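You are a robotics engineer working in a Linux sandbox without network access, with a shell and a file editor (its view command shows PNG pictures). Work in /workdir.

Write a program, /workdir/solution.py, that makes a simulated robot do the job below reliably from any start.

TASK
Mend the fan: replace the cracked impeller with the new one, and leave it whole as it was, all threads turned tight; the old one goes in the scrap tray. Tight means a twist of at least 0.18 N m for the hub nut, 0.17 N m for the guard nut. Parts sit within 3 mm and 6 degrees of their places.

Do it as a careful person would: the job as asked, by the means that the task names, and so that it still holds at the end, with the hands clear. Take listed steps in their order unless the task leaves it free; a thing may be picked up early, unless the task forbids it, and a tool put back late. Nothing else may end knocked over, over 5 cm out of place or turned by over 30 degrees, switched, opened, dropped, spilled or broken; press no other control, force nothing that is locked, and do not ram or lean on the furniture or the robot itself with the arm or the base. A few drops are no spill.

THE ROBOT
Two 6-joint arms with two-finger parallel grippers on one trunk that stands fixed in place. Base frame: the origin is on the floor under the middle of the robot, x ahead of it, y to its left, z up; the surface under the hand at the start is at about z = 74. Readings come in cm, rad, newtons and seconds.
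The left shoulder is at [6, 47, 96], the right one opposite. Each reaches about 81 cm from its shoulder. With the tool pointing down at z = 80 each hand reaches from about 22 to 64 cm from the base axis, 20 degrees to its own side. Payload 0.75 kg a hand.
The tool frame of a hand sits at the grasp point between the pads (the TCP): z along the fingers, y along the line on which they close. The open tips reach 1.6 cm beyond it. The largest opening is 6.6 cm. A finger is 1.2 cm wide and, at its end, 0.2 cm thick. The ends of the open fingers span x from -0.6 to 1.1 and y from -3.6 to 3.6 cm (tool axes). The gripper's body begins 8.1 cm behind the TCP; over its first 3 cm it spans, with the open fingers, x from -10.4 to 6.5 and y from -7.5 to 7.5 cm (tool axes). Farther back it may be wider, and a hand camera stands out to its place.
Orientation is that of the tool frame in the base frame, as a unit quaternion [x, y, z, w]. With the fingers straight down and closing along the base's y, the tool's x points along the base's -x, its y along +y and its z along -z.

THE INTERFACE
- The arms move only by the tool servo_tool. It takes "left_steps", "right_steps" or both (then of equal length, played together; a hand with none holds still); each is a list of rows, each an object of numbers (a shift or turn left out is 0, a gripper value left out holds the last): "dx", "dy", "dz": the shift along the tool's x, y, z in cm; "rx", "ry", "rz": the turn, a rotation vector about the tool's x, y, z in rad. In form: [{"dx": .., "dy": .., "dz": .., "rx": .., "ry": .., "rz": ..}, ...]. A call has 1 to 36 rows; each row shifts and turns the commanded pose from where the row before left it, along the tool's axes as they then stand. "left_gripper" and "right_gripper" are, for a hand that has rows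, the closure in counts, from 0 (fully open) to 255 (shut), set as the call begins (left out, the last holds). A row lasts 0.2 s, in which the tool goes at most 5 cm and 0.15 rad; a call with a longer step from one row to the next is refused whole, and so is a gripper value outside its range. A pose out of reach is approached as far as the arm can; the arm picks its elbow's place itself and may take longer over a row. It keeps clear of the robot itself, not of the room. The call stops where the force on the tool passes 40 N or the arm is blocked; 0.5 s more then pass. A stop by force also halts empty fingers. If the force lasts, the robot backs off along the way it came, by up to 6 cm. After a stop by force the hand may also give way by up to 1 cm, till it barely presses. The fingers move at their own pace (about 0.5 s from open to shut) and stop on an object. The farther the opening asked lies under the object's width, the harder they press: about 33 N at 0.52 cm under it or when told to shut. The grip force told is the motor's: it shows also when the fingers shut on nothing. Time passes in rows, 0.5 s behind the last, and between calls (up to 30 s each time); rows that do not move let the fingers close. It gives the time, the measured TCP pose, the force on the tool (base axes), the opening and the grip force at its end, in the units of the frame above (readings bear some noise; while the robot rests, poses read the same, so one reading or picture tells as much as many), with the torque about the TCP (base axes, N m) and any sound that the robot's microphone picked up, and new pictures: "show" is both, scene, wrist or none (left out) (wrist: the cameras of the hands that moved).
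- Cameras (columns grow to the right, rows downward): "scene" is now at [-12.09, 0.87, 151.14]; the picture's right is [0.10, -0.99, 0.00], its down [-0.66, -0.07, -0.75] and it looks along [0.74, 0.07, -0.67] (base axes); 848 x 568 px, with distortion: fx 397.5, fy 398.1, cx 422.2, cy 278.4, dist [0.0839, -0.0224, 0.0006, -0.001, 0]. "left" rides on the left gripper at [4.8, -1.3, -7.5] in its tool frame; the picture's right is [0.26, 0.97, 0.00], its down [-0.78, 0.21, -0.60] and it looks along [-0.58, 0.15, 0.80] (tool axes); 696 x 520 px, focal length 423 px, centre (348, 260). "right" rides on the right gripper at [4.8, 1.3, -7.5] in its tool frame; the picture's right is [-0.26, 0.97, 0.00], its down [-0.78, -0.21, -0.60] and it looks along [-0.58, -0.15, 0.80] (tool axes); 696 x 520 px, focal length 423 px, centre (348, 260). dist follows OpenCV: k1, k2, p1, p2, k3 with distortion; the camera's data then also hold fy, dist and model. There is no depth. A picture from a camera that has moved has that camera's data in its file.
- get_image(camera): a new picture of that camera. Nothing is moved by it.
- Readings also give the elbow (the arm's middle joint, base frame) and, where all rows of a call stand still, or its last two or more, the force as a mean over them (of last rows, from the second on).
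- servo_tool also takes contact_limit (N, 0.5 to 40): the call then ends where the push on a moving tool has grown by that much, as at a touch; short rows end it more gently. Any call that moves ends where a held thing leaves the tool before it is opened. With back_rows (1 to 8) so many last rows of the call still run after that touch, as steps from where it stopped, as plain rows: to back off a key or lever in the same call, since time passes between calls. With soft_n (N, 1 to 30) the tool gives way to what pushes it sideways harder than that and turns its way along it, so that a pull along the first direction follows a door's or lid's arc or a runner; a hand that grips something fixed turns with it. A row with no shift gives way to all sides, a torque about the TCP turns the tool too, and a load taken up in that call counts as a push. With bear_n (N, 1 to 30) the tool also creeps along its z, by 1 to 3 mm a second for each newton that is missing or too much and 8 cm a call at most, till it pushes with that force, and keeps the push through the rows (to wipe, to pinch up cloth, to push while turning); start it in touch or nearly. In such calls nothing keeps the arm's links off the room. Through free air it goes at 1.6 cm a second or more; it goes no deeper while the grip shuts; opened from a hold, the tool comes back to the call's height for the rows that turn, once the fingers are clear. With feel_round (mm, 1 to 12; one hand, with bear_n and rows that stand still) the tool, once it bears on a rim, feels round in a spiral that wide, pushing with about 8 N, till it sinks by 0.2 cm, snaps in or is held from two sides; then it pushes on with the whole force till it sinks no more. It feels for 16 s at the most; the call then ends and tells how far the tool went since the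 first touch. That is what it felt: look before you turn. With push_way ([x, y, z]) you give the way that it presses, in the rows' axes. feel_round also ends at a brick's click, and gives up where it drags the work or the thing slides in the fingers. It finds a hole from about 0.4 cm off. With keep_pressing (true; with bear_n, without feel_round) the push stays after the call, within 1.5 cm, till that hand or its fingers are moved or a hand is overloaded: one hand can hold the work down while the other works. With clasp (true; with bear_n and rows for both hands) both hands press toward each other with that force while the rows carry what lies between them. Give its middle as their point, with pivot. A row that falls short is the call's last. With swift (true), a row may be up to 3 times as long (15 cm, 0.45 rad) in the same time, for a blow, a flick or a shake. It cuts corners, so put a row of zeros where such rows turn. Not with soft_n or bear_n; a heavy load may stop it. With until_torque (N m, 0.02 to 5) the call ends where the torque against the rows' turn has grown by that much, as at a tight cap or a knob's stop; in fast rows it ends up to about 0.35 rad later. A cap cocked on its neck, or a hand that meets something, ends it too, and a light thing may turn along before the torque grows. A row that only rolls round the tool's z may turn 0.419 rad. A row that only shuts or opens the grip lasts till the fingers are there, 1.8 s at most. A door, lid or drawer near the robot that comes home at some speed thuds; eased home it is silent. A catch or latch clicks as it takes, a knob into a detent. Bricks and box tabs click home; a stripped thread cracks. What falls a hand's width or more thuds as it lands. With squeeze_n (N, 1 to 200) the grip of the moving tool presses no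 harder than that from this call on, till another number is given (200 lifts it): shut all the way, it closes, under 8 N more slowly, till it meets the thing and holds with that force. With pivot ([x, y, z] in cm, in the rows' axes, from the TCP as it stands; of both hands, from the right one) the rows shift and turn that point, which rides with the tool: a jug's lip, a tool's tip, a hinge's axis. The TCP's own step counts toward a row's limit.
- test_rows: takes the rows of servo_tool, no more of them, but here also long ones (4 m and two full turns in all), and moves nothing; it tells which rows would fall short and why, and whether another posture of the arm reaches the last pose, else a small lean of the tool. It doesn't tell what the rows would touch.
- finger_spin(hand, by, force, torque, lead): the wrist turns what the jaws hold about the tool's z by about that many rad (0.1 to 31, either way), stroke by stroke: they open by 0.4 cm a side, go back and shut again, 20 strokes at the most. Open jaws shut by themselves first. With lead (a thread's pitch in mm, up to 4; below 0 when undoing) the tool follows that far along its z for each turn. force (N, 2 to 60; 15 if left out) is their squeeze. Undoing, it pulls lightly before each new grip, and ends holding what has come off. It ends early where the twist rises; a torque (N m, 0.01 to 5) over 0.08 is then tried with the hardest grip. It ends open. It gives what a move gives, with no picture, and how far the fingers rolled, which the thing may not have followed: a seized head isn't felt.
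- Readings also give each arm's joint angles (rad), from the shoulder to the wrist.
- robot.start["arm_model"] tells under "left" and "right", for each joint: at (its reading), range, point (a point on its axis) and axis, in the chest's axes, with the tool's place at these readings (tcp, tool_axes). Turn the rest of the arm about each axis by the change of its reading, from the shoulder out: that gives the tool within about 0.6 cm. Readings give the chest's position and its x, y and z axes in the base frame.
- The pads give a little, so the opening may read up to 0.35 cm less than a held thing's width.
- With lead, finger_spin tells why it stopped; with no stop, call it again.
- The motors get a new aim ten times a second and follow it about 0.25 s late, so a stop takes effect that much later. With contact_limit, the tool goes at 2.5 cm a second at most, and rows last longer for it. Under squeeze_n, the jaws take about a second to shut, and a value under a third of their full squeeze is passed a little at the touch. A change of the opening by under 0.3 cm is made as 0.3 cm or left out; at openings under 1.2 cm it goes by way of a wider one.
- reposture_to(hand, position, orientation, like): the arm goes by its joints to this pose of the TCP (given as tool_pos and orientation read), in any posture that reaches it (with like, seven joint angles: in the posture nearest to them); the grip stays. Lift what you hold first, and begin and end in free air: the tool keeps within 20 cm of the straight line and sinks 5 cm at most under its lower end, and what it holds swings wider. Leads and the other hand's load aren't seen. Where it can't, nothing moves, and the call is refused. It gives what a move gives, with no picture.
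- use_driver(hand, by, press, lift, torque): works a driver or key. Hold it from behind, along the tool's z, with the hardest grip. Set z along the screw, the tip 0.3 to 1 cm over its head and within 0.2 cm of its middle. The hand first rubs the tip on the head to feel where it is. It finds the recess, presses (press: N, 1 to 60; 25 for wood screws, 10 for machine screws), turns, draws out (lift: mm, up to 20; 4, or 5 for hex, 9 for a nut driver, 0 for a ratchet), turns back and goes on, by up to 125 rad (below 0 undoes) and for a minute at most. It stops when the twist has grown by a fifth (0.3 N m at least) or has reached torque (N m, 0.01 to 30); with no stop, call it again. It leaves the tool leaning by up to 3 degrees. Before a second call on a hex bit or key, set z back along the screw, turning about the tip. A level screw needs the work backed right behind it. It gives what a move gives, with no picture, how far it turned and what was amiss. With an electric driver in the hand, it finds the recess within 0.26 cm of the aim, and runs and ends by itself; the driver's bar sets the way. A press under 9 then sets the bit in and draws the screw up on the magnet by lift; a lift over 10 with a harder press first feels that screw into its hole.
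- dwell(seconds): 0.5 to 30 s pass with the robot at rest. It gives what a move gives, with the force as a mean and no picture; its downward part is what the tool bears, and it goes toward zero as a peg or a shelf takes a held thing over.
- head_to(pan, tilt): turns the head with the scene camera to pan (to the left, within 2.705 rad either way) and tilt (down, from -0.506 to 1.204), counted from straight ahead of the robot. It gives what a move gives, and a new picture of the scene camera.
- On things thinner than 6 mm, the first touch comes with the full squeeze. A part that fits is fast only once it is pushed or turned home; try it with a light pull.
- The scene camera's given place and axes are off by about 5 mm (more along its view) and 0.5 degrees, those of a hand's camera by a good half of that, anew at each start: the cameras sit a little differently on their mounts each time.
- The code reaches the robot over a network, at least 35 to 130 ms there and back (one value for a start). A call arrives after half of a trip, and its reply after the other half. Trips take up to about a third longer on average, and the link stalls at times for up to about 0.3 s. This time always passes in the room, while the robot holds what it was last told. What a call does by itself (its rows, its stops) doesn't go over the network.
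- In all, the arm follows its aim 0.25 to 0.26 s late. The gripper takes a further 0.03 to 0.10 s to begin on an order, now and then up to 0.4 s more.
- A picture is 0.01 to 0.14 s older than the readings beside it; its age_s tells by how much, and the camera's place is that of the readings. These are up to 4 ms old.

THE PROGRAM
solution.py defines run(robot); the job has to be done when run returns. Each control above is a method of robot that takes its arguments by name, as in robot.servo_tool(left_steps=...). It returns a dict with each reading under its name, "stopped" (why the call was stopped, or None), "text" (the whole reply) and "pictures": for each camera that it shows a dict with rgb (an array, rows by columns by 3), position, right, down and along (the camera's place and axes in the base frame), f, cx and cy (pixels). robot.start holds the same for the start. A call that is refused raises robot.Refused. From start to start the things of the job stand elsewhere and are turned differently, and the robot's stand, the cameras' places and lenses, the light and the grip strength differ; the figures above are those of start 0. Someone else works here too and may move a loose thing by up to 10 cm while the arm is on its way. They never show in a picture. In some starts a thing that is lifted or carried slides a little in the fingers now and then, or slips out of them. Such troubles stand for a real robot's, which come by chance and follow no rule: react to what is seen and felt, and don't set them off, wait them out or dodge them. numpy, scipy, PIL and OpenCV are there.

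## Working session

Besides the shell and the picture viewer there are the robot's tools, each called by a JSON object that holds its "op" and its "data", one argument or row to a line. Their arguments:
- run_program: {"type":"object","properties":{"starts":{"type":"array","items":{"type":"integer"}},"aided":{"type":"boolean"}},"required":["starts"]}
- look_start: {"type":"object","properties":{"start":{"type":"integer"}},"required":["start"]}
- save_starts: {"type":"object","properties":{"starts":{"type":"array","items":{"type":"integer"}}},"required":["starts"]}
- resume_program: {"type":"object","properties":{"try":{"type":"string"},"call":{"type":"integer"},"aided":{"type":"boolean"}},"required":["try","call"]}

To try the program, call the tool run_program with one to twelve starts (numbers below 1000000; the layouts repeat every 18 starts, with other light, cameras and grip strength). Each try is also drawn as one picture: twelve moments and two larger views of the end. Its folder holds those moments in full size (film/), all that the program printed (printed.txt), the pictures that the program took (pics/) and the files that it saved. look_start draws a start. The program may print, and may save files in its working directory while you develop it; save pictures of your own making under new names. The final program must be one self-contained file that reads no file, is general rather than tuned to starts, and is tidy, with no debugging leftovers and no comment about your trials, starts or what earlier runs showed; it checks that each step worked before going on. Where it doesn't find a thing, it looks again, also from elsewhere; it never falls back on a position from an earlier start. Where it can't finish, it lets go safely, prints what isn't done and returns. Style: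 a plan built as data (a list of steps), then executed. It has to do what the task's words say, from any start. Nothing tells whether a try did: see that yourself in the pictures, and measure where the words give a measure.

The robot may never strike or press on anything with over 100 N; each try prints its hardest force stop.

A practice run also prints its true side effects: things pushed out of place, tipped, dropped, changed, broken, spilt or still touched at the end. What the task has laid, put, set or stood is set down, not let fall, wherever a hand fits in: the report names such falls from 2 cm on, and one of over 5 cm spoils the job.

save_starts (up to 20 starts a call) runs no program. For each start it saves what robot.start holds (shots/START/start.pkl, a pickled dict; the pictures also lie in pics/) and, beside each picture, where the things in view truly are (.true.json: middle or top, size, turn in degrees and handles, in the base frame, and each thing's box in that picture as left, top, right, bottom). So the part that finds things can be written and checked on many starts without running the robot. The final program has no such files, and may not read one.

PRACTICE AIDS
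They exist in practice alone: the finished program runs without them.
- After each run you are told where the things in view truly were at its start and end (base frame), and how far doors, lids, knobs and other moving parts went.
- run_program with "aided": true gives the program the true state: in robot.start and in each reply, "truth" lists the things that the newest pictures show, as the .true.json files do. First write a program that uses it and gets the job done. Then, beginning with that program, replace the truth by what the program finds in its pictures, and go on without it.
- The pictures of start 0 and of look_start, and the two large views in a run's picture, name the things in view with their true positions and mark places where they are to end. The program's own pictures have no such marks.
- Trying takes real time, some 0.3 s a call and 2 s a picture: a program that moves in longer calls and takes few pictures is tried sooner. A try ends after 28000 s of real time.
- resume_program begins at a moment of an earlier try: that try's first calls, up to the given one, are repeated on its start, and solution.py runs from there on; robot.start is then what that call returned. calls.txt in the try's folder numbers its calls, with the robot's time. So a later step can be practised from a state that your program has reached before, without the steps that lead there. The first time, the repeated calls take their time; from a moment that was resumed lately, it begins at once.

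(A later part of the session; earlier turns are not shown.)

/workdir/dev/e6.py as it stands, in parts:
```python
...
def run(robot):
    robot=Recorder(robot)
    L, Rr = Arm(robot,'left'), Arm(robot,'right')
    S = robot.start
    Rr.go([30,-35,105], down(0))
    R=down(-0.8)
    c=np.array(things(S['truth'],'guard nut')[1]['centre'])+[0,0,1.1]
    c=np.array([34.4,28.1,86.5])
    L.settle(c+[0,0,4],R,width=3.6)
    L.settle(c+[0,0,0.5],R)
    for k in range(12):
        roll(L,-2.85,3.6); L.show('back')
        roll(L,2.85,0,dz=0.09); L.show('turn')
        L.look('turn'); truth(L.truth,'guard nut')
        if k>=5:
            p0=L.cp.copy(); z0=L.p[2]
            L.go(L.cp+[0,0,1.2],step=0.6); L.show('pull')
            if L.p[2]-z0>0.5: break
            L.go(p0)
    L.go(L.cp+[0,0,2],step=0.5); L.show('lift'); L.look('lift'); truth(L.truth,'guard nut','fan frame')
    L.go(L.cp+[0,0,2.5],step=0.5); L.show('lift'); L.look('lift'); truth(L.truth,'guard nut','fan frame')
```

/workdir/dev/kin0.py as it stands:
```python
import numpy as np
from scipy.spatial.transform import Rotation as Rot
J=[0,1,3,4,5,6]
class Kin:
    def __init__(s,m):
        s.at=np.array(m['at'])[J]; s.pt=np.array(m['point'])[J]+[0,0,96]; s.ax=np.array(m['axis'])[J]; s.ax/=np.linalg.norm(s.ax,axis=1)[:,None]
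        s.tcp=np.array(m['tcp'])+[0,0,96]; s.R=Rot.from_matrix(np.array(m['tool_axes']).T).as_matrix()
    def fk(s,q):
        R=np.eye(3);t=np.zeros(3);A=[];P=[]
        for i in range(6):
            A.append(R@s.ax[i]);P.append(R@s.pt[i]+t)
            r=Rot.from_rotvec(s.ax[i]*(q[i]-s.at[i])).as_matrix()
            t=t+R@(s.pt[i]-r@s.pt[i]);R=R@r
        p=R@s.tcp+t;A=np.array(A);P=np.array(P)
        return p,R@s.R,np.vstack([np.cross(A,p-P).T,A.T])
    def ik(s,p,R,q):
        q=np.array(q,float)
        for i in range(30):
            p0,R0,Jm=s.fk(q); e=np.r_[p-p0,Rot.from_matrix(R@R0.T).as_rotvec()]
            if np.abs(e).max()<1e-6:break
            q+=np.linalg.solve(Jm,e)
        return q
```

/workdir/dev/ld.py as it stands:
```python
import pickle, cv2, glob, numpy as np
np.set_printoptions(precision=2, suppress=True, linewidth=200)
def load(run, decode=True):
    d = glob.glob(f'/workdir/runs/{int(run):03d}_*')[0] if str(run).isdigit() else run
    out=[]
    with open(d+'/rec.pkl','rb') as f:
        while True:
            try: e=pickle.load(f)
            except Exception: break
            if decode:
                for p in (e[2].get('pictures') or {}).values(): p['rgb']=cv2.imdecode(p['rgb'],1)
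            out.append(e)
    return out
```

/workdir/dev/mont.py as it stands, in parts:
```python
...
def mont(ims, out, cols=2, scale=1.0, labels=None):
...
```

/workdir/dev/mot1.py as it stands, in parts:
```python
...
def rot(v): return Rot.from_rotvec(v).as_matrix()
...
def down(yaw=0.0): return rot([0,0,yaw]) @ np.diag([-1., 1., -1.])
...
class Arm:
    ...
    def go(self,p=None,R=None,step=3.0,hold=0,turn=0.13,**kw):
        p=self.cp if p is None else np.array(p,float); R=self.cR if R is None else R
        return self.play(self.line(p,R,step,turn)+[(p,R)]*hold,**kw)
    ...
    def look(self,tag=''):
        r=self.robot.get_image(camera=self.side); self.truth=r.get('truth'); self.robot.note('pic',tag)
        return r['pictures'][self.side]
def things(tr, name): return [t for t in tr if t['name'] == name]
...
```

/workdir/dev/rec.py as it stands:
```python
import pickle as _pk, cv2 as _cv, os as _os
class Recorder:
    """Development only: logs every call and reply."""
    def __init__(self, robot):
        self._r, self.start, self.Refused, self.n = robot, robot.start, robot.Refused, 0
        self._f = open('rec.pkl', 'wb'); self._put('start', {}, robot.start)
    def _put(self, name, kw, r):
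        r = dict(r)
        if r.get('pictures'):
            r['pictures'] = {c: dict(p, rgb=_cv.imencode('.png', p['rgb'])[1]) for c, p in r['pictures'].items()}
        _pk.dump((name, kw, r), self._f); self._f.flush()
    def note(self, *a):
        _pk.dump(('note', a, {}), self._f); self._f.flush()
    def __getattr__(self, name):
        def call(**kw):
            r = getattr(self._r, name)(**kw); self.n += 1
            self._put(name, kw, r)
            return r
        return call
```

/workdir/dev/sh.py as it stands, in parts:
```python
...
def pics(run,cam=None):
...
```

```bash
cd /workdir; cat runs/007_start1/printed.txt | sed 's/guard nut/n/g' | head -34; python3 dev/sh.py 7 -n 4 -c 40,320,170,530
```

```text
settle0 # 2 t 7.2 p [34.38 28.06 90.5 ] err [-0.02 -0.04  0.  ] rot [-0.   0.3 -0.1] q6 -0.22 F [ 0.1  0.4 -0.4] T [-0.07 -0.04  0.05] w 3.59 0.1  []
settle0 # 3 t 10.4 p [34.41 28.12 87.07] err [0.01 0.02 0.07] rot [ 0.2  0.1 -0.1] q6 -0.21 F [-1.5  0.7 -0.4] T [-0.05 -0.05  0.01] w 3.59 0.0  []
back # 4 t 12.6 p [35.12 28.83 87.1 ] err [0.71 0.71 0.03] rot [-0.  -0.7  3.9] q6 -2.80 F [ 7.5 -1.5 -1.2] T [0.82 0.49 0.96] w 3.59 0.2  []
turn # 5 t 15.3 p [34.32 26.88 87.34] err [0. 0. 0.] rot [0. 0. 0.] q6 -0.15 F [-1.   0.2  0.2] T [0.   0.01 0.01] w 0.0 25.5 stopped in row 8 (left hand): the held thing left the tool; the commanded pose is now the measured one ['stopped in row 8 (left hand): the held thing left the tool; the commanded pose is now the measured one']
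   truth [('n', [49.8, 23.7, 85.7], -79.0, 0), ('n', [33.6, 29.3, 85.7], -71.0, 0), ('n', [36.8, 12.4, 85.7], -79.0, 0)]
back # 7 t 17.8 p [33.71 27.36 87.42] err [-0.61  0.48  0.08] rot [0.8 1.  1.7] q6 -2.82 F [-12.8   7.1  11.6] T [ 0.16 -0.09  0.43] w 3.67 1.7  []
turn # 8 t 21.6 p [34.29 27.02 87.38] err [-0.03  0.14 -0.05] rot [ 0.   0.1 -0.4] q6 2.81 F [0.3 0.8 0.9] T [ 0.01  0.   -0.02] w 0.0 25.7  []
   truth [('n', [51.6, 21.2, 85.7], -87.0, 0), ('n', [36.4, 29.1, 85.7], -64.0, 0), ('n', [37.2, 11.9, 85.7], -87.0, 0)]
back # 10 t 25.5 p [33.88 27.05 87.5 ] err [-0.44  0.17  0.07] rot [0.6 0.7 1. ] q6 -2.81 F [-7.6  3.7  7.5] T [ 0.15 -0.11  0.26] w 3.63 0.9  []
turn # 11 t 29.4 p [34.19 26.96 87.52] err [-0.13  0.08 -0.  ] rot [ 0.3  0.  -0.7] q6 2.82 F [-1.5  0.2  1.1] T [ 0.04  0.06 -0.03] w 0.0 23.8  []
   truth [('n', [51.8, 21.2, 85.7], -88.0, 0), ('n', [36.6, 29.2, 85.7], -62.0, 0), ('n', [37.2, 12.1, 85.7], -88.0, 0)]
back # 13 t 33.2 p [33.9  26.96 87.65] err [-0.42  0.08  0.13] rot [0.3 0.7 1.1] q6 -2.82 F [-7.1  3.2  4.3] T [ 0.08 -0.02  0.24] w 3.63 1.4  []
turn # 14 t 37.0 p [34.23 26.93 87.68] err [-0.09  0.05  0.07] rot [ 0.2 -0.  -0.7] q6 2.81 F [ 0.  -0.2 -0.4] T [ 0.    0.02 -0.01] w 0.0 23.4  []
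   truth [('n', [51.8, 21.2, 85.7], -88.0, 0), ('n', [36.6, 29.2, 85.7], -62.0, 0), ('n', [37.2, 12.1, 85.7], -88.0, 0)]
back # 16 t 41.0 p [33.94 27.   87.74] err [-0.38  0.12  0.13] rot [0.4 0.5 0.6] q6 -2.82 F [-6.6  4.2  5.5] T [ 0.09 -0.04  0.26] w 3.63 1.4  []
turn # 17 t 44.8 p [34.17 26.88 87.82] err [-0.15  0.    0.12] rot [ 0.1  0.1 -0.7] q6 2.83 F [-1.2  0.5  0.1] T [-0.01  0.05 -0.01] w 0.0 23.2  []
   truth [('n', [51.8, 21.2, 85.7], -88.0, 0), ('n', [36.6, 29.2, 85.7], -62.0, 0), ('n', [37.2, 12.1, 85.7], -88.0, 0)]
back # 19 t 48.6 p [34.01 26.98 87.83] err [-0.31  0.1   0.13] rot [0.4 0.4 1.1] q6 -2.82 F [-4.6  1.9  3. ] T [ 0.02 -0.03  0.2 ] w 3.63 1.0  []
turn # 20 t 52.4 p [34.09 26.94 87.89] err [-0.23  0.06  0.1 ] rot [ 0.3  0.  -1. ] q6 2.81 F [-1.2  0.5 -1.1] T [-0.03 -0.02  0.  ] w 0.0 25.0  []
   truth [('n', [51.8, 21.2, 85.7], -88.0, 0), ('n', [36.6, 29.2, 85.7], -62.0, 0), ('n', [37.2, 12.1, 85.7], -88.0, 0)]
pull # 22 t 53.7 p [33.97 27.03 88.53] err [-0.35  0.15 -0.46] rot [ 0.7  0.8 -0.6] q6 2.82 F [-0.8  0.2 -1.1] T [ 0.01 -0.05 -0.03] w 0.0 24.7  []
lift # 23 t 55.1 p [34.09 26.97 90.56] err [-0.23  0.09 -0.43] rot [ 0.7  0.9 -0.5] q6 2.82 F [ 0.4  0.5 -1.8] T [-0.01 -0.04 -0.03] w 0.0 24.8  []
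   truth [('fan frame', [41.9, 20.8, 79.7], -88.0, 0), ('n', [51.8, 21.2, 85.7], -88.0, 0), ('n', [36.6, 29.2, 85.7], -62.0, 0), ('n', [37.2, 12.1, 85.7], -88.0, 0)]
lift # 25 t 56.8 p [34.02 26.98 93.09] err [-0.3  0.1 -0.4] rot [ 0.6  0.9 -0.5] q6 2.82 F [ 0.3 -0.2 -1.6] T [-0.02 -0.01 -0.04] w 0.0 24.3  []
   truth [('fan frame', [41.9, 20.8, 79.7], -88.0, 0), ('n', [51.8, 21.2, 85.7], -88.0, 0), ('n', [36.6, 29.2, 85.7], -62.0, 0), ('n', [37.2, 12.1, 85.7], -88.0, 0)]
```

View /workdir/v/a.png

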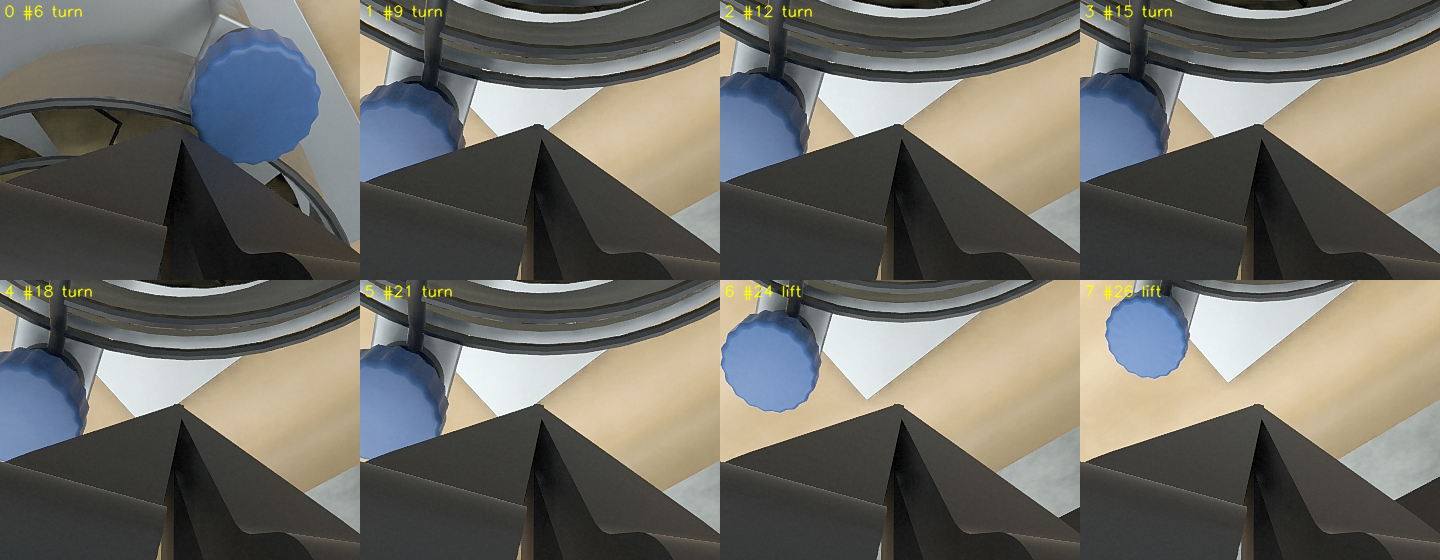

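```bash
cd /workdir
cat > dev/e7.py <<'EOF'
def run(robot):
    robot=Recorder(robot)
    L, Rr = Arm(robot,'left'), Arm(robot,'right')
    S = robot.start
    Rr.go([30,-35,105], down(0))
    f=np.array(things(S['truth'],'fan frame')[0]['centre']); f[2]=0
    def view(p,R,tag):
        L.go(p,R,hold=1,step=4,turn=0.148); L.look(tag)
    for yaw in (-0.6,0.6,1.7):
        view(f+rot([0,0,yaw])@[-3,0,104],down(yaw),'top')
    view(f+[0,0,104],down(0),'top')
    view(f+[0,0,104],down(-1.5),'top')
    view(f+[0,0,104],rot([0,0,-0.6])@rot([0,0.5,0])@down(0),'top')
    view(f+[0,0,94],down(-0.6),'top')
    for n in things(S['truth'],'guard nut'):
        c=np.array(n['centre'])
        view(c+[0,0,6],down(-0.6),'nut'); view(c+[0,0,6],down(0.9),'nut');  view(c+[0,0,6],down(-0.6),'nut')
    # low side views
    c=np.array(things(S['truth'],'guard nut')[1]['centre'])
    for yaw in (-1.2,-0.4):
        R=rot([0,0,yaw])@rot([0,-0.6,0])@down(0)
        view(c+rot([0,0,yaw])@[-6,0,8],R,'side'); view(c+rot([0,0,yaw])@[-5,0,1.5],R,'side');view(c+rot([0,0,yaw])@[-6,0,8],R,'side')
    for w in (6.6,5,3.6,2.4,1.2,0):
        L.go([36,45,90],down(0),width=w,hold=3); L.look('fingers %.2f'%L.w)
EOF
cat dev/rec.py dev/kin0.py dev/mot1.py dev/vis0.py dev/e7.py > solution.py
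```

```text
(no output)
```

{"op": "run_program", "data": {
  "starts": [1,9,12,8],
  "aided": true
}}

```text
start 1: the program ran to its end; ended at 64 s after 57 calls; force stops 0; side effects: none; picture: runs/008_start1/film.png
truly, at the start (base frame, cm): fan frame middle [41.7, 22.0, 79.7], turned -71.0 degrees; new impeller middle [52.4, 58.6, 76.0], turned 141.0 degrees; fan guard middle [42.7, 22.3, 86.3], turned -71.0 degrees; hub nut middle [41.7, 22.0, 85.0], turned -71.0 degrees; guard nut middle [51.1, 25.1, 85.7], turned -71.0 degrees; guard nut middle [34.3, 28.5, 85.7], turned -71.0 degrees; guard nut middle [39.7, 12.3, 85.7], turned -71.0 degrees; cracked impeller middle [41.7, 22.0, 81.8], turned -71.0 degrees; fan scrap top [37.0, -15.7, 74.4], turned -89.0 degrees; scrap tray middle [37.0, -15.7, 75.7], turned -89.0 degrees; leaflet middle [73.5, 12.2, 87.3], turned -105.0 degrees
truly, at the end (base frame, cm): fan frame middle [41.7, 22.0, 79.7], turned -71.0 degrees; new impeller middle [52.4, 58.6, 76.0], turned 141.0 degrees; fan guard middle [42.7, 22.3, 86.3], turned -71.0 degrees; hub nut middle [41.7, 22.0, 85.0], turned -71.0 degrees; guard nut middle [51.1, 25.1, 85.7], turned -71.0 degrees; guard nut middle [34.3, 28.5, 85.7], turned -71.0 degrees; guard nut middle [39.7, 12.3, 85.7], turned -71.0 degrees; cracked impeller middle [41.7, 22.0, 81.8], turned -71.0 degrees; fan scrap top [37.0, -15.7, 74.4], turned -89.0 degrees; scrap tray middle [37.0, -15.7, 75.7], turned -89.0 degrees

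start 9: the program ran to its end; ended at 65 s after 57 calls; force stops 1, the hardest at 40 N; side effects: none; picture: runs/008_start9/film.png
truly, at the start (base frame, cm): fan frame middle [39.2, 12.1, 79.7], turned -62.0 degrees; new impeller middle [36.5, 38.3, 76.0], turned 103.0 degrees; fan guard middle [40.2, 12.6, 86.3], turned -62.0 degrees; hub nut middle [39.2, 12.1, 85.0], turned -62.0 degrees; guard nut middle [48.0, 16.8, 85.7], turned -62.0 degrees; guard nut middle [30.8, 17.3, 85.7], turned -62.0 degrees; guard nut middle [38.9, 2.2, 85.7], turned -62.0 degrees; cracked impeller middle [39.2, 12.1, 81.8], turned -62.0 degrees; fan scrap top [42.1, -22.1, 74.4], turned -121.0 degrees; leaflet middle [68.0, 16.1, 87.3], turned -91.0 degrees; scrap tray middle [42.1, -22.1, 75.7], turned -121.0 degrees
truly, at the end (base frame, cm): fan frame middle [39.2, 12.1, 79.7], turned -62.0 degrees; new impeller middle [36.5, 38.3, 76.0], turned 103.0 degrees; fan guard middle [40.2, 12.6, 86.3], turned -62.0 degrees; hub nut middle [39.2, 12.1, 85.0], turned -62.0 degrees; guard nut middle [48.0, 16.8, 85.7], turned -62.0 degrees; guard nut middle [30.8, 17.3, 85.7], turned -62.0 degrees; guard nut middle [38.9, 2.2, 85.7], turned -62.0 degrees; cracked impeller middle [39.2, 12.1, 81.8], turned -62.0 degrees; fan scrap top [42.1, -22.1, 74.4], turned -121.0 degrees; scrap tray middle [42.1, -22.1, 75.7], turned -121.0 degrees; leaflet middle [68.0, 16.1, 87.3], turned -91.0 degrees

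start 12: the program ran to its end; ended at 60 s after 57 calls; force stops 1, the hardest at 52 N; side effects: none; picture: runs/008_start12/film.png
truly, at the start (base frame, cm): fan frame middle [37.2, 10.9, 79.7], turned -111.0 degrees; new impeller middle [34.3, 43.9, 76.0], turned -84.0 degrees; fan guard middle [38.2, 10.6, 86.3], turned -111.0 degrees; hub nut middle [37.2, 10.9, 85.0], turned -111.0 degrees; guard nut middle [46.4, 7.4, 85.7], turned -111.0 degrees; guard nut middle [35.6, 20.7, 85.7], turned -111.0 degrees; guard nut middle [29.5, 4.7, 85.7], turned -111.0 degrees; cracked impeller middle [37.2, 10.9, 81.8], turned -111.0 degrees; fan scrap top [43.5, -17.1, 74.4], turned -87.0 degrees; scrap tray middle [43.5, -17.1, 75.7], turned -87.0 degrees; leaflet middle [65.5, 24.4, 87.3], turned -84.0 degrees
truly, at the end (base frame, cm): fan frame middle [37.3, 10.5, 79.7], turned -112.0 degrees; new impeller middle [34.3, 43.9, 76.0], turned -84.0 degrees; fan guard middle [38.3, 10.1, 86.3], turned -112.0 degrees; hub nut middle [37.3, 10.5, 85.0], turned -112.0 degrees; guard nut middle [46.5, 6.7, 85.7], turned -112.0 degrees; guard nut middle [36.0, 20.3, 85.7], turned -113.0 degrees; guard nut middle [29.5, 4.4, 85.7], turned -112.0 degrees; cracked impeller middle [37.4, 10.5, 81.8], turned -112.0 degrees; fan scrap top [43.5, -17.1, 74.4], turned -87.0 degrees; leaflet middle [65.5, 24.4, 87.3], turned -84.0 degrees; scrap tray middle [43.5, -17.1, 75.7], turned -87.0 degrees

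start 8: the program ran to its end; ended at 64 s after 57 calls; force stops 1, the hardest at 41 N; side effects: none; picture: runs/008_start8/film.png
truly, at the start (base frame, cm): fan frame middle [43.3, 16.9, 79.7], turned -136.0 degrees; new impeller middle [48.2, 54.4, 76.0], turned 114.0 degrees; fan guard middle [44.0, 16.1, 86.3], turned -136.0 degrees; hub nut middle [43.3, 16.9, 85.0], turned -136.0 degrees; guard nut middle [50.2, 9.8, 85.7], turned -136.0 degrees; guard nut middle [46.0, 26.4, 85.7], turned -136.0 degrees; guard nut middle [33.7, 14.4, 85.7], turned -136.0 degrees; cracked impeller middle [43.3, 16.9, 81.8], turned -136.0 degrees; fan scrap top [37.3, -16.5, 74.4], turned -103.0 degrees; scrap tray middle [37.3, -16.5, 75.7], turned -103.0 degrees; leaflet middle [71.2, 18.3, 87.3], turned -91.0 degrees
truly, at the end (base frame, cm): fan frame middle [43.1, 16.9, 79.7], turned -135.0 degrees; new impeller middle [48.2, 54.4, 76.0], turned 114.0 degrees; fan guard middle [43.8, 16.1, 86.3], turned -135.0 degrees; hub nut middle [43.1, 16.9, 85.0], turned -135.0 degrees; guard nut middle [50.1, 9.9, 85.7], turned -135.0 degrees; guard nut middle [45.6, 26.4, 85.7], turned -140.0 degrees; guard nut middle [33.5, 14.2, 85.7], turned -135.0 degrees; cracked impeller middle [43.1, 16.9, 81.8], turned -135.0 degrees; fan scrap top [37.3, -16.5, 74.4], turned -103.0 degrees; scrap tray middle [37.3, -16.5, 75.7], turned -103.0 degrees; leaflet middle [71.2, 18.3, 87.3], turned -91.0 degrees
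```

```bash
cd /workdir; python3 dev/sh.py runs/008_start1 0,2,5,6,7,8,10,11,13,17,19,20 -n 3 -c 0,520,0,696 -s 0.8
```

```text
(no output)
```

View /workdir/v/a.png

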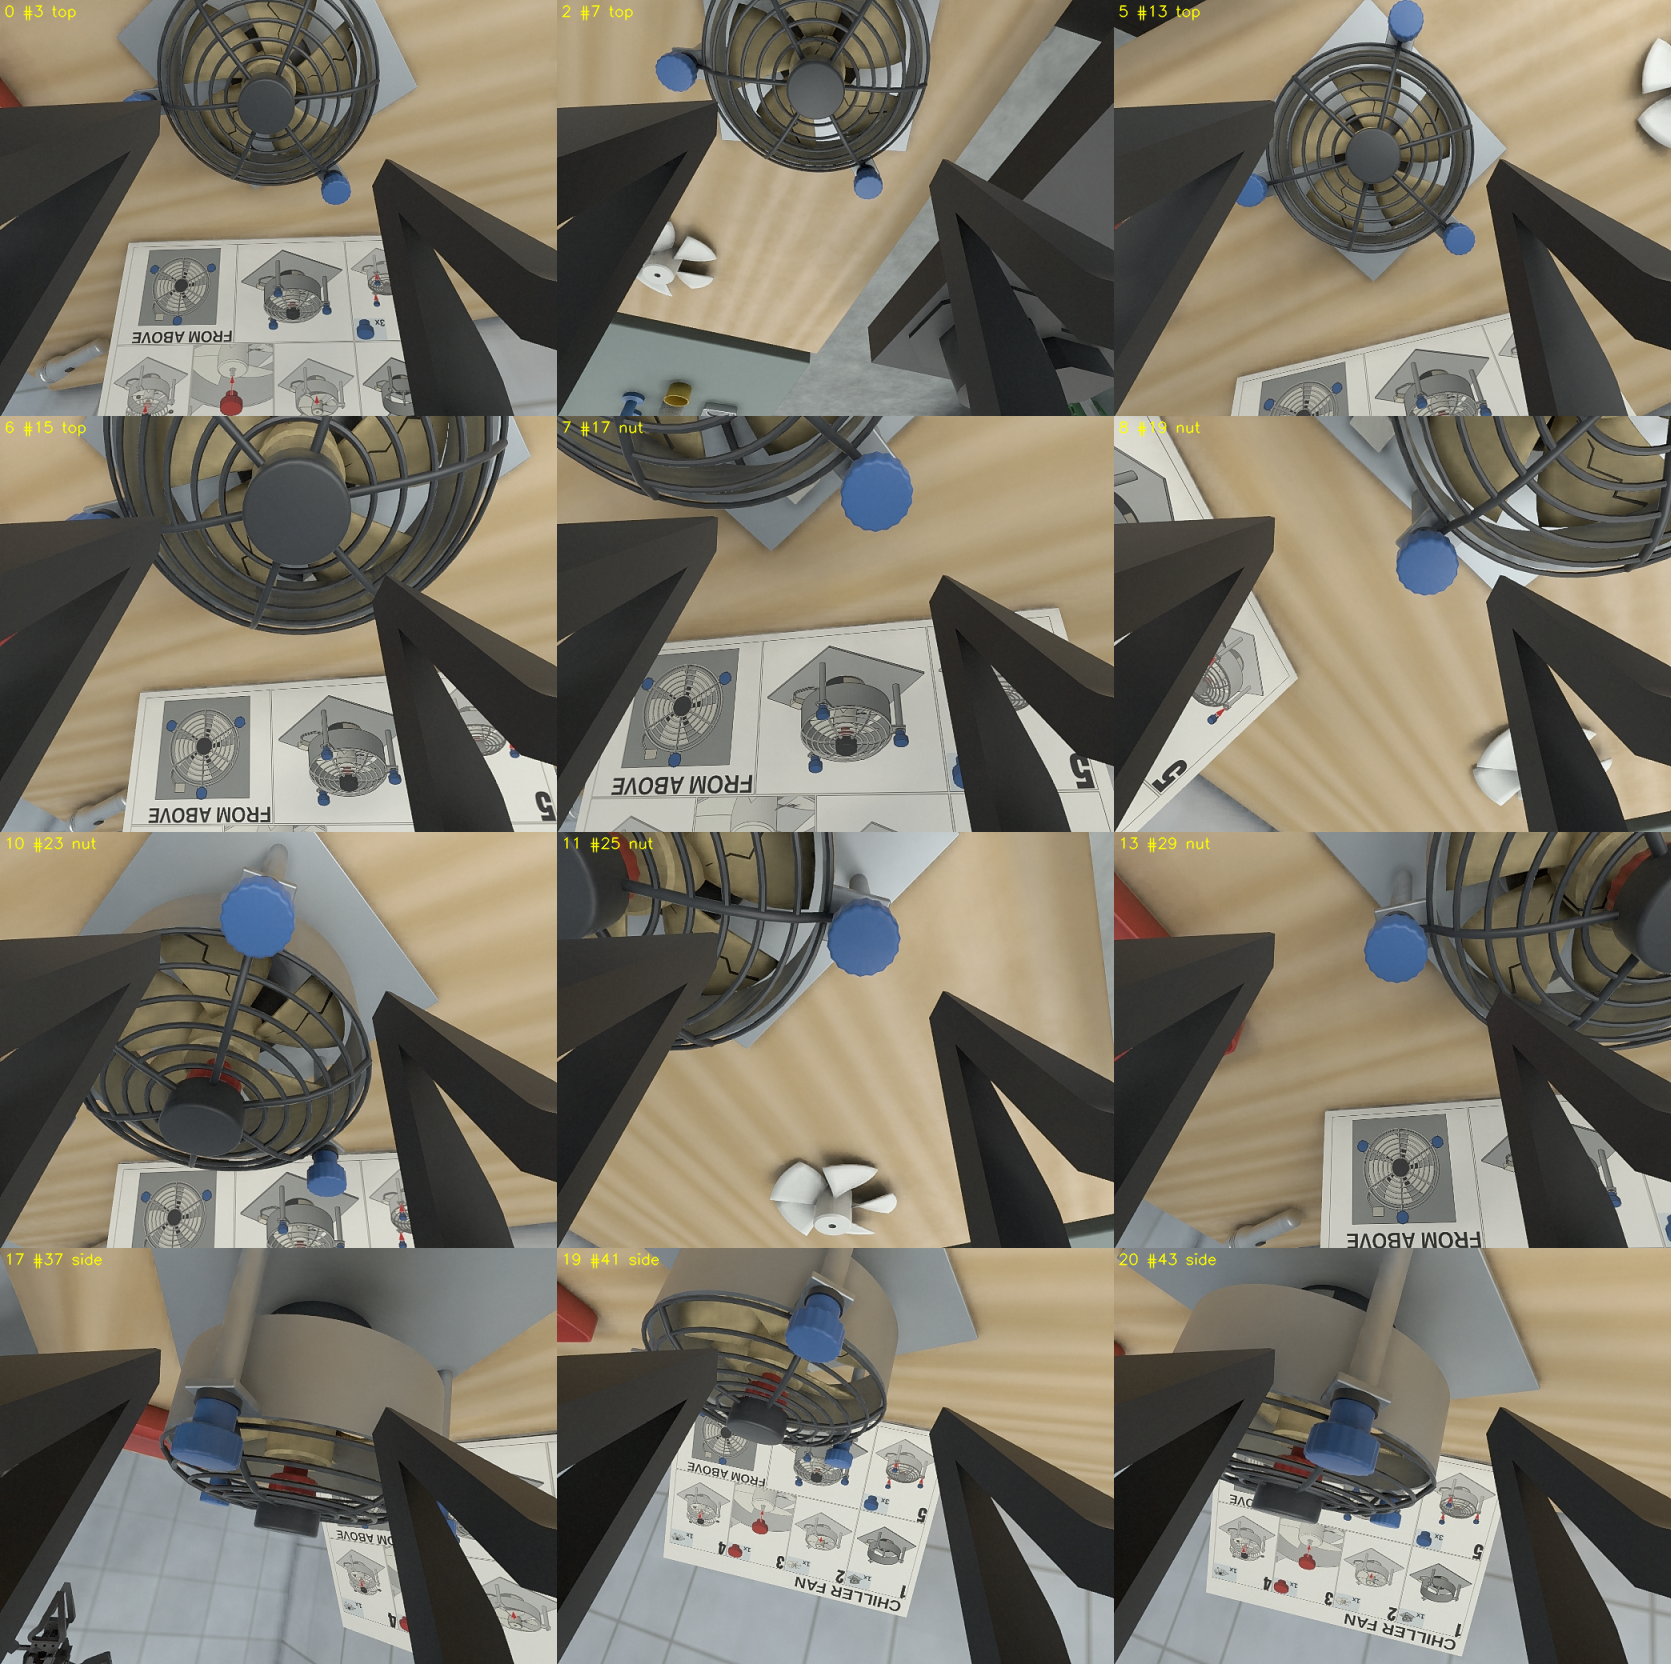

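```bash
cd /workdir; cat > dev/m1.py <<'EOF'
import sys; sys.path.insert(0,'/workdir/dev')
from sh import *
from scipy.spatial.transform import Rotation as Rot
from scipy.optimize import least_squares
from scipy import ndimage as ndi
def rot(v): return Rot.from_rotvec(v).as_matrix()
def circ(r,z,c=(0,0),n=60):
    t=np.arange(n)*2*np.pi/n
    return np.stack([c[0]+r*np.cos(t),c[1]+r*np.sin(t),0*t+z],1),np.stack([-np.sin(t),np.cos(t),0*t],1)
def seg(a,b,n=20):
    a,b=np.array(a,float),np.array(b,float);t=np.linspace(0.03,0.97,n)[:,None]
    return a+(b-a)*t,np.tile((b-a)/np.linalg.norm(b-a),(n,1))
class V:
    def __init__(s,p):
        s.p=p;s.rgb=p['rgb'];s.f=p['f'];s.c=np.array([p['cx'],p['cy']])-0.5
        fr=[t for t in p['truth'] if t['name']=='fan frame'][0]
        Rf=rot([0,0,np.radians(fr['yaw']+90)]);tf=np.r_[fr['centre'][:2],74]
        s.Rf,s.tf=Rf,tf
        U,_,Vt=np.linalg.svd(np.stack([p['right'],p['down'],p['along']],1))
        s.R=Rf.T@U@Vt;s.t=Rf.T@(p['position']-tf);s.R0,s.t0=s.R.copy(),s.t.copy()
        s.img=cv2.GaussianBlur(np.sqrt(s.rgb.astype(np.float32)+4),(0,0),0.8)
    def proj(s,P,x=None):
        R,t=(s.R,s.t) if x is None else (rot(x[:3])@s.R,s.t+x[3:6])
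        d=(P-t)@R;return s.c+s.f*d[...,:2]/d[...,2:]
    def apply(s,x): s.R,s.t=rot(x[:3])@s.R,s.t+x[3:6]
NUTS=[(9.9*np.cos(a),9.9*np.sin(a)) for a in np.radians([0,120,240])]
def draw(v,curves,k=1,g=0.7):
    im=cv2.resize((255*(v.rgb[:,:,::-1]/255.)**g).astype(np.uint8),None,fx=k,fy=k,interpolation=cv2.INTER_CUBIC)
    for P in curves:
        for u in v.proj(P):
            if abs(u).max()<2000: cv2.circle(im,tuple(np.round(((u+.5)*k-.5)*8).astype(int)),6,(0,255,0),-1,cv2.LINE_AA,3)
    return im
if __name__=='__main__':
    P=pics('runs/008_start1','left')
    cs=[circ(1.25,12.8,c,24)[0] for c in NUTS]+[circ(2,14.4)[0]]+[seg(rot([0,0,a])@[11,-11,.3],rot([0,0,a])@[11,11,.3],40)[0] for a in np.arange(4)*np.pi/2]
    mont([draw(V(P[i]),cs,1.3)[:520] for i in (5,2,10,20)],'v/a.png',2)
EOF
python3 dev/m1.py
```

```text
(no output)
```

View /workdir/v/a.png

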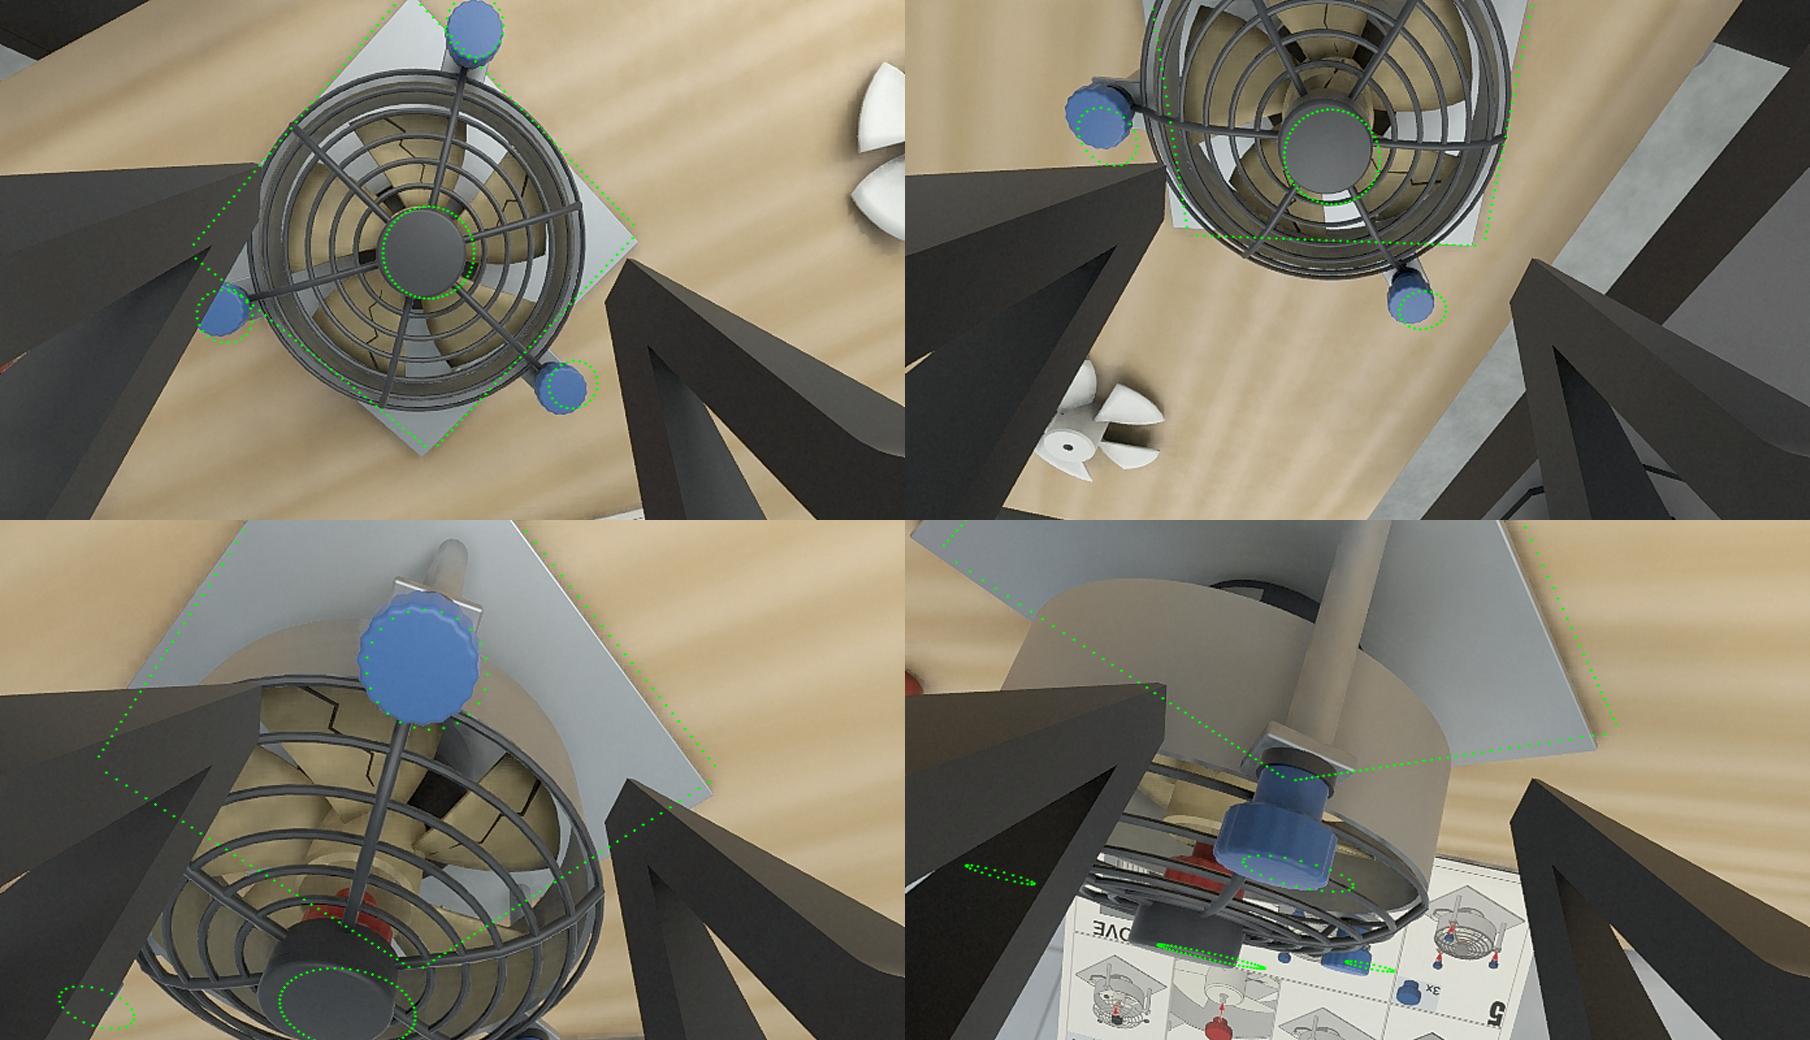

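```bash
cd /workdir; cat > dev/m2.py <<'EOF'
from m1 import *
def cyl(v,c,r,z0,z1,n=48):
    C=v.t; d=np.hypot(C[0]-c[0],C[1]-c[1]); ph=np.arctan2(C[1]-c[1],C[0]-c[0]); al=np.arccos(min(1,r/d))
    t=np.arange(n)*2*np.pi/n; near=np.cos(t-ph)>np.cos(al)
    N=np.stack([np.cos(t),np.sin(t),0*t],1)
    return N,near
def fingers(v):
    m=np.zeros((520,696),np.uint8)
    cv2.fillPoly(m,[np.array([[0,125],[215,110],[215,185],[30,520],[0,520]]),np.array([[485,185],[452,235],[500,520],[696,520],[696,320]])],1)
    return m
def search(v,P,T,O,L,mode,w=None):
    """returns offset, weight, uv, normal"""
    u=v.proj(P);tt=v.proj(P+0.01*T)-u;tt/=np.linalg.norm(tt,axis=1)[:,None]+1e-9;n=np.stack([tt[:,1],-tt[:,0]],1)
    if O is not None:
        sg=np.sign(((v.proj(P+0.01*O)-u)*n).sum(1));n*=sg[:,None]
    s=np.arange(-L-10,L+10.01,0.5)
    xy=u[:,None,None]+n[:,None,None]*s[None,:,None,None]+tt[:,None,None]*np.array([-1.5,0,1.5])[None,None,:,None]
    xy=xy.reshape(len(u),-1,2).astype(np.float32)
    pr=cv2.remap(v.img,xy[...,0],xy[...,1],cv2.INTER_LINEAR,borderMode=cv2.BORDER_REPLICATE).reshape(len(u),len(s),3,3).mean(2)
    if mode=='cool':
        f=(pr[...,2]-pr[...,0])/(pr[...,2]+pr[...,0]); g=-np.gradient(f,axis=1)*40
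    else:
        g=np.linalg.norm(np.gradient(pr,axis=1),axis=2)
        if mode=='wire':
            hw=w*v.f/((P-v.t)@v.R)[:,2]
            idx=np.arange(len(s))[None]+0*hw[:,None];rows=np.arange(len(u))[:,None]+0*idx
            g=np.sqrt(ndi.map_coordinates(g,[rows,idx-2*hw[:,None]],order=1)*ndi.map_coordinates(g,[rows,idx+2*hw[:,None]],order=1))
    sc=g*np.exp(-0.5*(s/L)**2)*(abs(s)<=L)
    k=sc.argmax(1).clip(1,len(s)-2);i=np.arange(len(u));a,b,c=g[i,k-1],g[i,k],g[i,k+1]
    off=s[k]+0.5*np.clip(0.5*(a-c)/(a-2*b+c-1e-9),-1,1)
    ok=(u[:,0]>3)&(u[:,0]<692)&(u[:,1]>3)&(u[:,1]<516)&(((P-v.t)@v.R)[:,2]>1)
    ui=np.round(u).astype(int).clip(0,[695,519]);ok&=fingers(v)[ui[:,1],ui[:,0]]==0
    return u+n*off[:,None],n,ok*np.clip(b/0.25,0,1)
G=dict(nr=1.21,n0=11.7,n1=12.75,pz=0.3,kr=1.9,k1=14.35,k0=13.2,wr=0.09,nR=9.9)
def hidden(v,P):
    # behind shroud cylinder
    h=np.zeros(len(P),bool)
    for z in np.linspace(5,11.5,8):
        s=(z-P[:,2])/(v.t[2]-P[:,2]);Q=P+(v.t-P)*s[:,None];h|=(s>0)&(np.hypot(Q[:,0],Q[:,1])<8.8)
    return h
def model(v,G,parts):
    out=[]
    if 'nut' in parts:
        for c in NUTS:
            N,near=cyl(v,c,1.21,0,0,36);P=np.r_[np.array(c)*G['nR']/9.9,0]+N*G['nr'];P[:,2]=np.where(near,G['n0'],G['n1'])
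            out.append((P,np.cross([0,0,1],N),N,'cool',np.ones(len(P),bool)))
    if 'plate' in parts:
        for a in np.arange(4)*np.pi/2:
            R=rot([0,0,a]);P,T=seg(R@[11,-11,G['pz']],R@[11,11,G['pz']],40);O=np.tile(R[:,0],(len(P),1))
            if v.t@R[:,0]>11: P[:,2]=0
            out.append((P,T,O,'cool',~hidden(v,P)))
    if 'ring' in parts:
        for i in range(6):
            P,T=circ(G['r%d'%i],G['z%d'%i],n=int(30+10*i));out.append((P,T,None,'wire',np.ones(len(P),bool)))
    return out
def match(v,G,parts,L):
    M=model(v,G,parts);R=[search(v,P,T,O,L,m,G['wr']) for P,T,O,m,ok in M]
    return np.vstack([r[0] for r in R]),np.vstack([r[1] for r in R]),np.concatenate([r[2]*m[4] for r,m in zip(R,M)])
def pts(v,G,parts): return np.vstack([m[0] for m in model(v,G,parts)])
def fit(v,G,parts,Ls):
    for L in Ls:
        q,n,w=match(v,G,parts,L);P=pts(v,G,parts);k=w>0.05
        f=lambda x:np.r_[(((v.proj(P[k],x)-q[k])*n[k]).sum(1))*w[k],x[:3]*30,x[3:]*1]
        s=least_squares(f,np.zeros(6),loss='cauchy',f_scale=max(0.5,L/5));v.apply(s.x)
    return np.median(abs(s.fun)),k.sum()
if __name__=='__main__':
    P=pics('runs/008_start1','left');Vs=[V(P[i]) for i in (0,1,2,3,4,5,10,11,13,14,16,19)]
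    for v in Vs: print(fit(v,G,('nut','plate'),(30,25,20,12,8,4,3)),np.degrees(Rot.from_matrix(v.Rf@v.R@v.R0.T@v.Rf.T).as_rotvec()),v.Rf@(v.t-v.t0))
    pickle.dump([(v.R,v.t) for v in Vs],open('dev/poses.pkl','wb'))
    rs=np.arange(2,9.5,0.04);zs=np.arange(9,14.5,0.04);A=np.zeros((len(zs),len(rs)));W=A.copy()
    t=np.linspace(0,2*np.pi,90,endpoint=False)
    for v in Vs[:8]:
        g=v.img.sum(2);g=cv2.GaussianBlur(g,(0,0),1.5)-cv2.GaussianBlur(g,(0,0),5);g=np.clip(g,-2,2);fm=fingers(v)
        for a in t:
            Pp=np.stack(np.broadcast_arrays(rs[None]*np.cos(a),rs[None]*np.sin(a),zs[:,None]),-1);u=v.proj(Pp).astype(np.float32)
            ok=cv2.remap(1-fm,u[...,0],u[...,1],0);A+=cv2.remap(g,u[...,0],u[...,1],1)*ok;W+=ok
    A=-A/W;im=cv2.resize(cv2.applyColorMap(np.clip(128+A*110,0,255).astype(np.uint8),cv2.COLORMAP_JET),None,fx=5,fy=5)
    mx=ndi.maximum_filter(A,15);[print('%.2f %.2f %.2f'%(rs[j],zs[i],A[i,j])) for i,j in zip(*np.where((A==mx)&(A>0.45)))]
    cv2.imwrite('v/a.png',im[::-1])
EOF
python3 dev/m2.py
```

```text
(np.float64(0.2464288160469345), np.int64(78)) [-0.48  3.24  1.87] [ 1.76  0.27 -0.04]
(np.float64(0.23385329898156199), np.int64(94)) [-0.1   0.89  2.28] [0.38 0.23 0.02]
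(np.float64(0.17488328745201412), np.int64(80)) [0.21 0.51 1.98] [ 0.03  0.23 -0.06]
(np.float64(0.13726916451853977), np.int64(54)) [-1.01  2.38  2.08] [1.26 0.66 0.  ]
(np.float64(0.1591299266975545), np.int64(88)) [0.24 2.08 2.14] [ 0.63 -0.16  0.16]
(np.float64(0.2650024804277085), np.int64(122)) [-0.4   0.65  1.96] [0.39 0.43 0.04]
(np.float64(0.22200736170368382), np.int64(117)) [-0.39  1.23  2.52] [ 0.28  0.06 -0.01]
(np.float64(0.3320918155723694), np.int64(61)) [-0.97  2.21  2.83] [0.45 0.23 0.51]
(np.float64(0.3573903849682014), np.int64(52)) [-0.99  5.08  0.61] [1.59 0.42 0.06]
(np.float64(0.21541825531519454), np.int64(139)) [-0.01  0.95  2.42] [ 0.47  0.31 -0.07]
(np.float64(0.36104785095203235), np.int64(101)) [-1.92  1.6   2.05] [ 0.29 -0.51 -0.36]
(np.float64(0.26376894644143334), np.int64(104)) [-1.69  2.23  1.74] [0.06 0.49 0.33]
6.84 9.00 0.46
7.96 9.24 0.52
7.84 9.60 0.52
7.88 10.28 0.63
8.32 10.84 1.77
7.28 11.84 1.17
5.28 12.12 0.68
6.20 12.44 0.69
5.20 12.64 0.89
4.12 12.76 1.03
2.92 13.00 0.90
6.80 13.40 0.75
```

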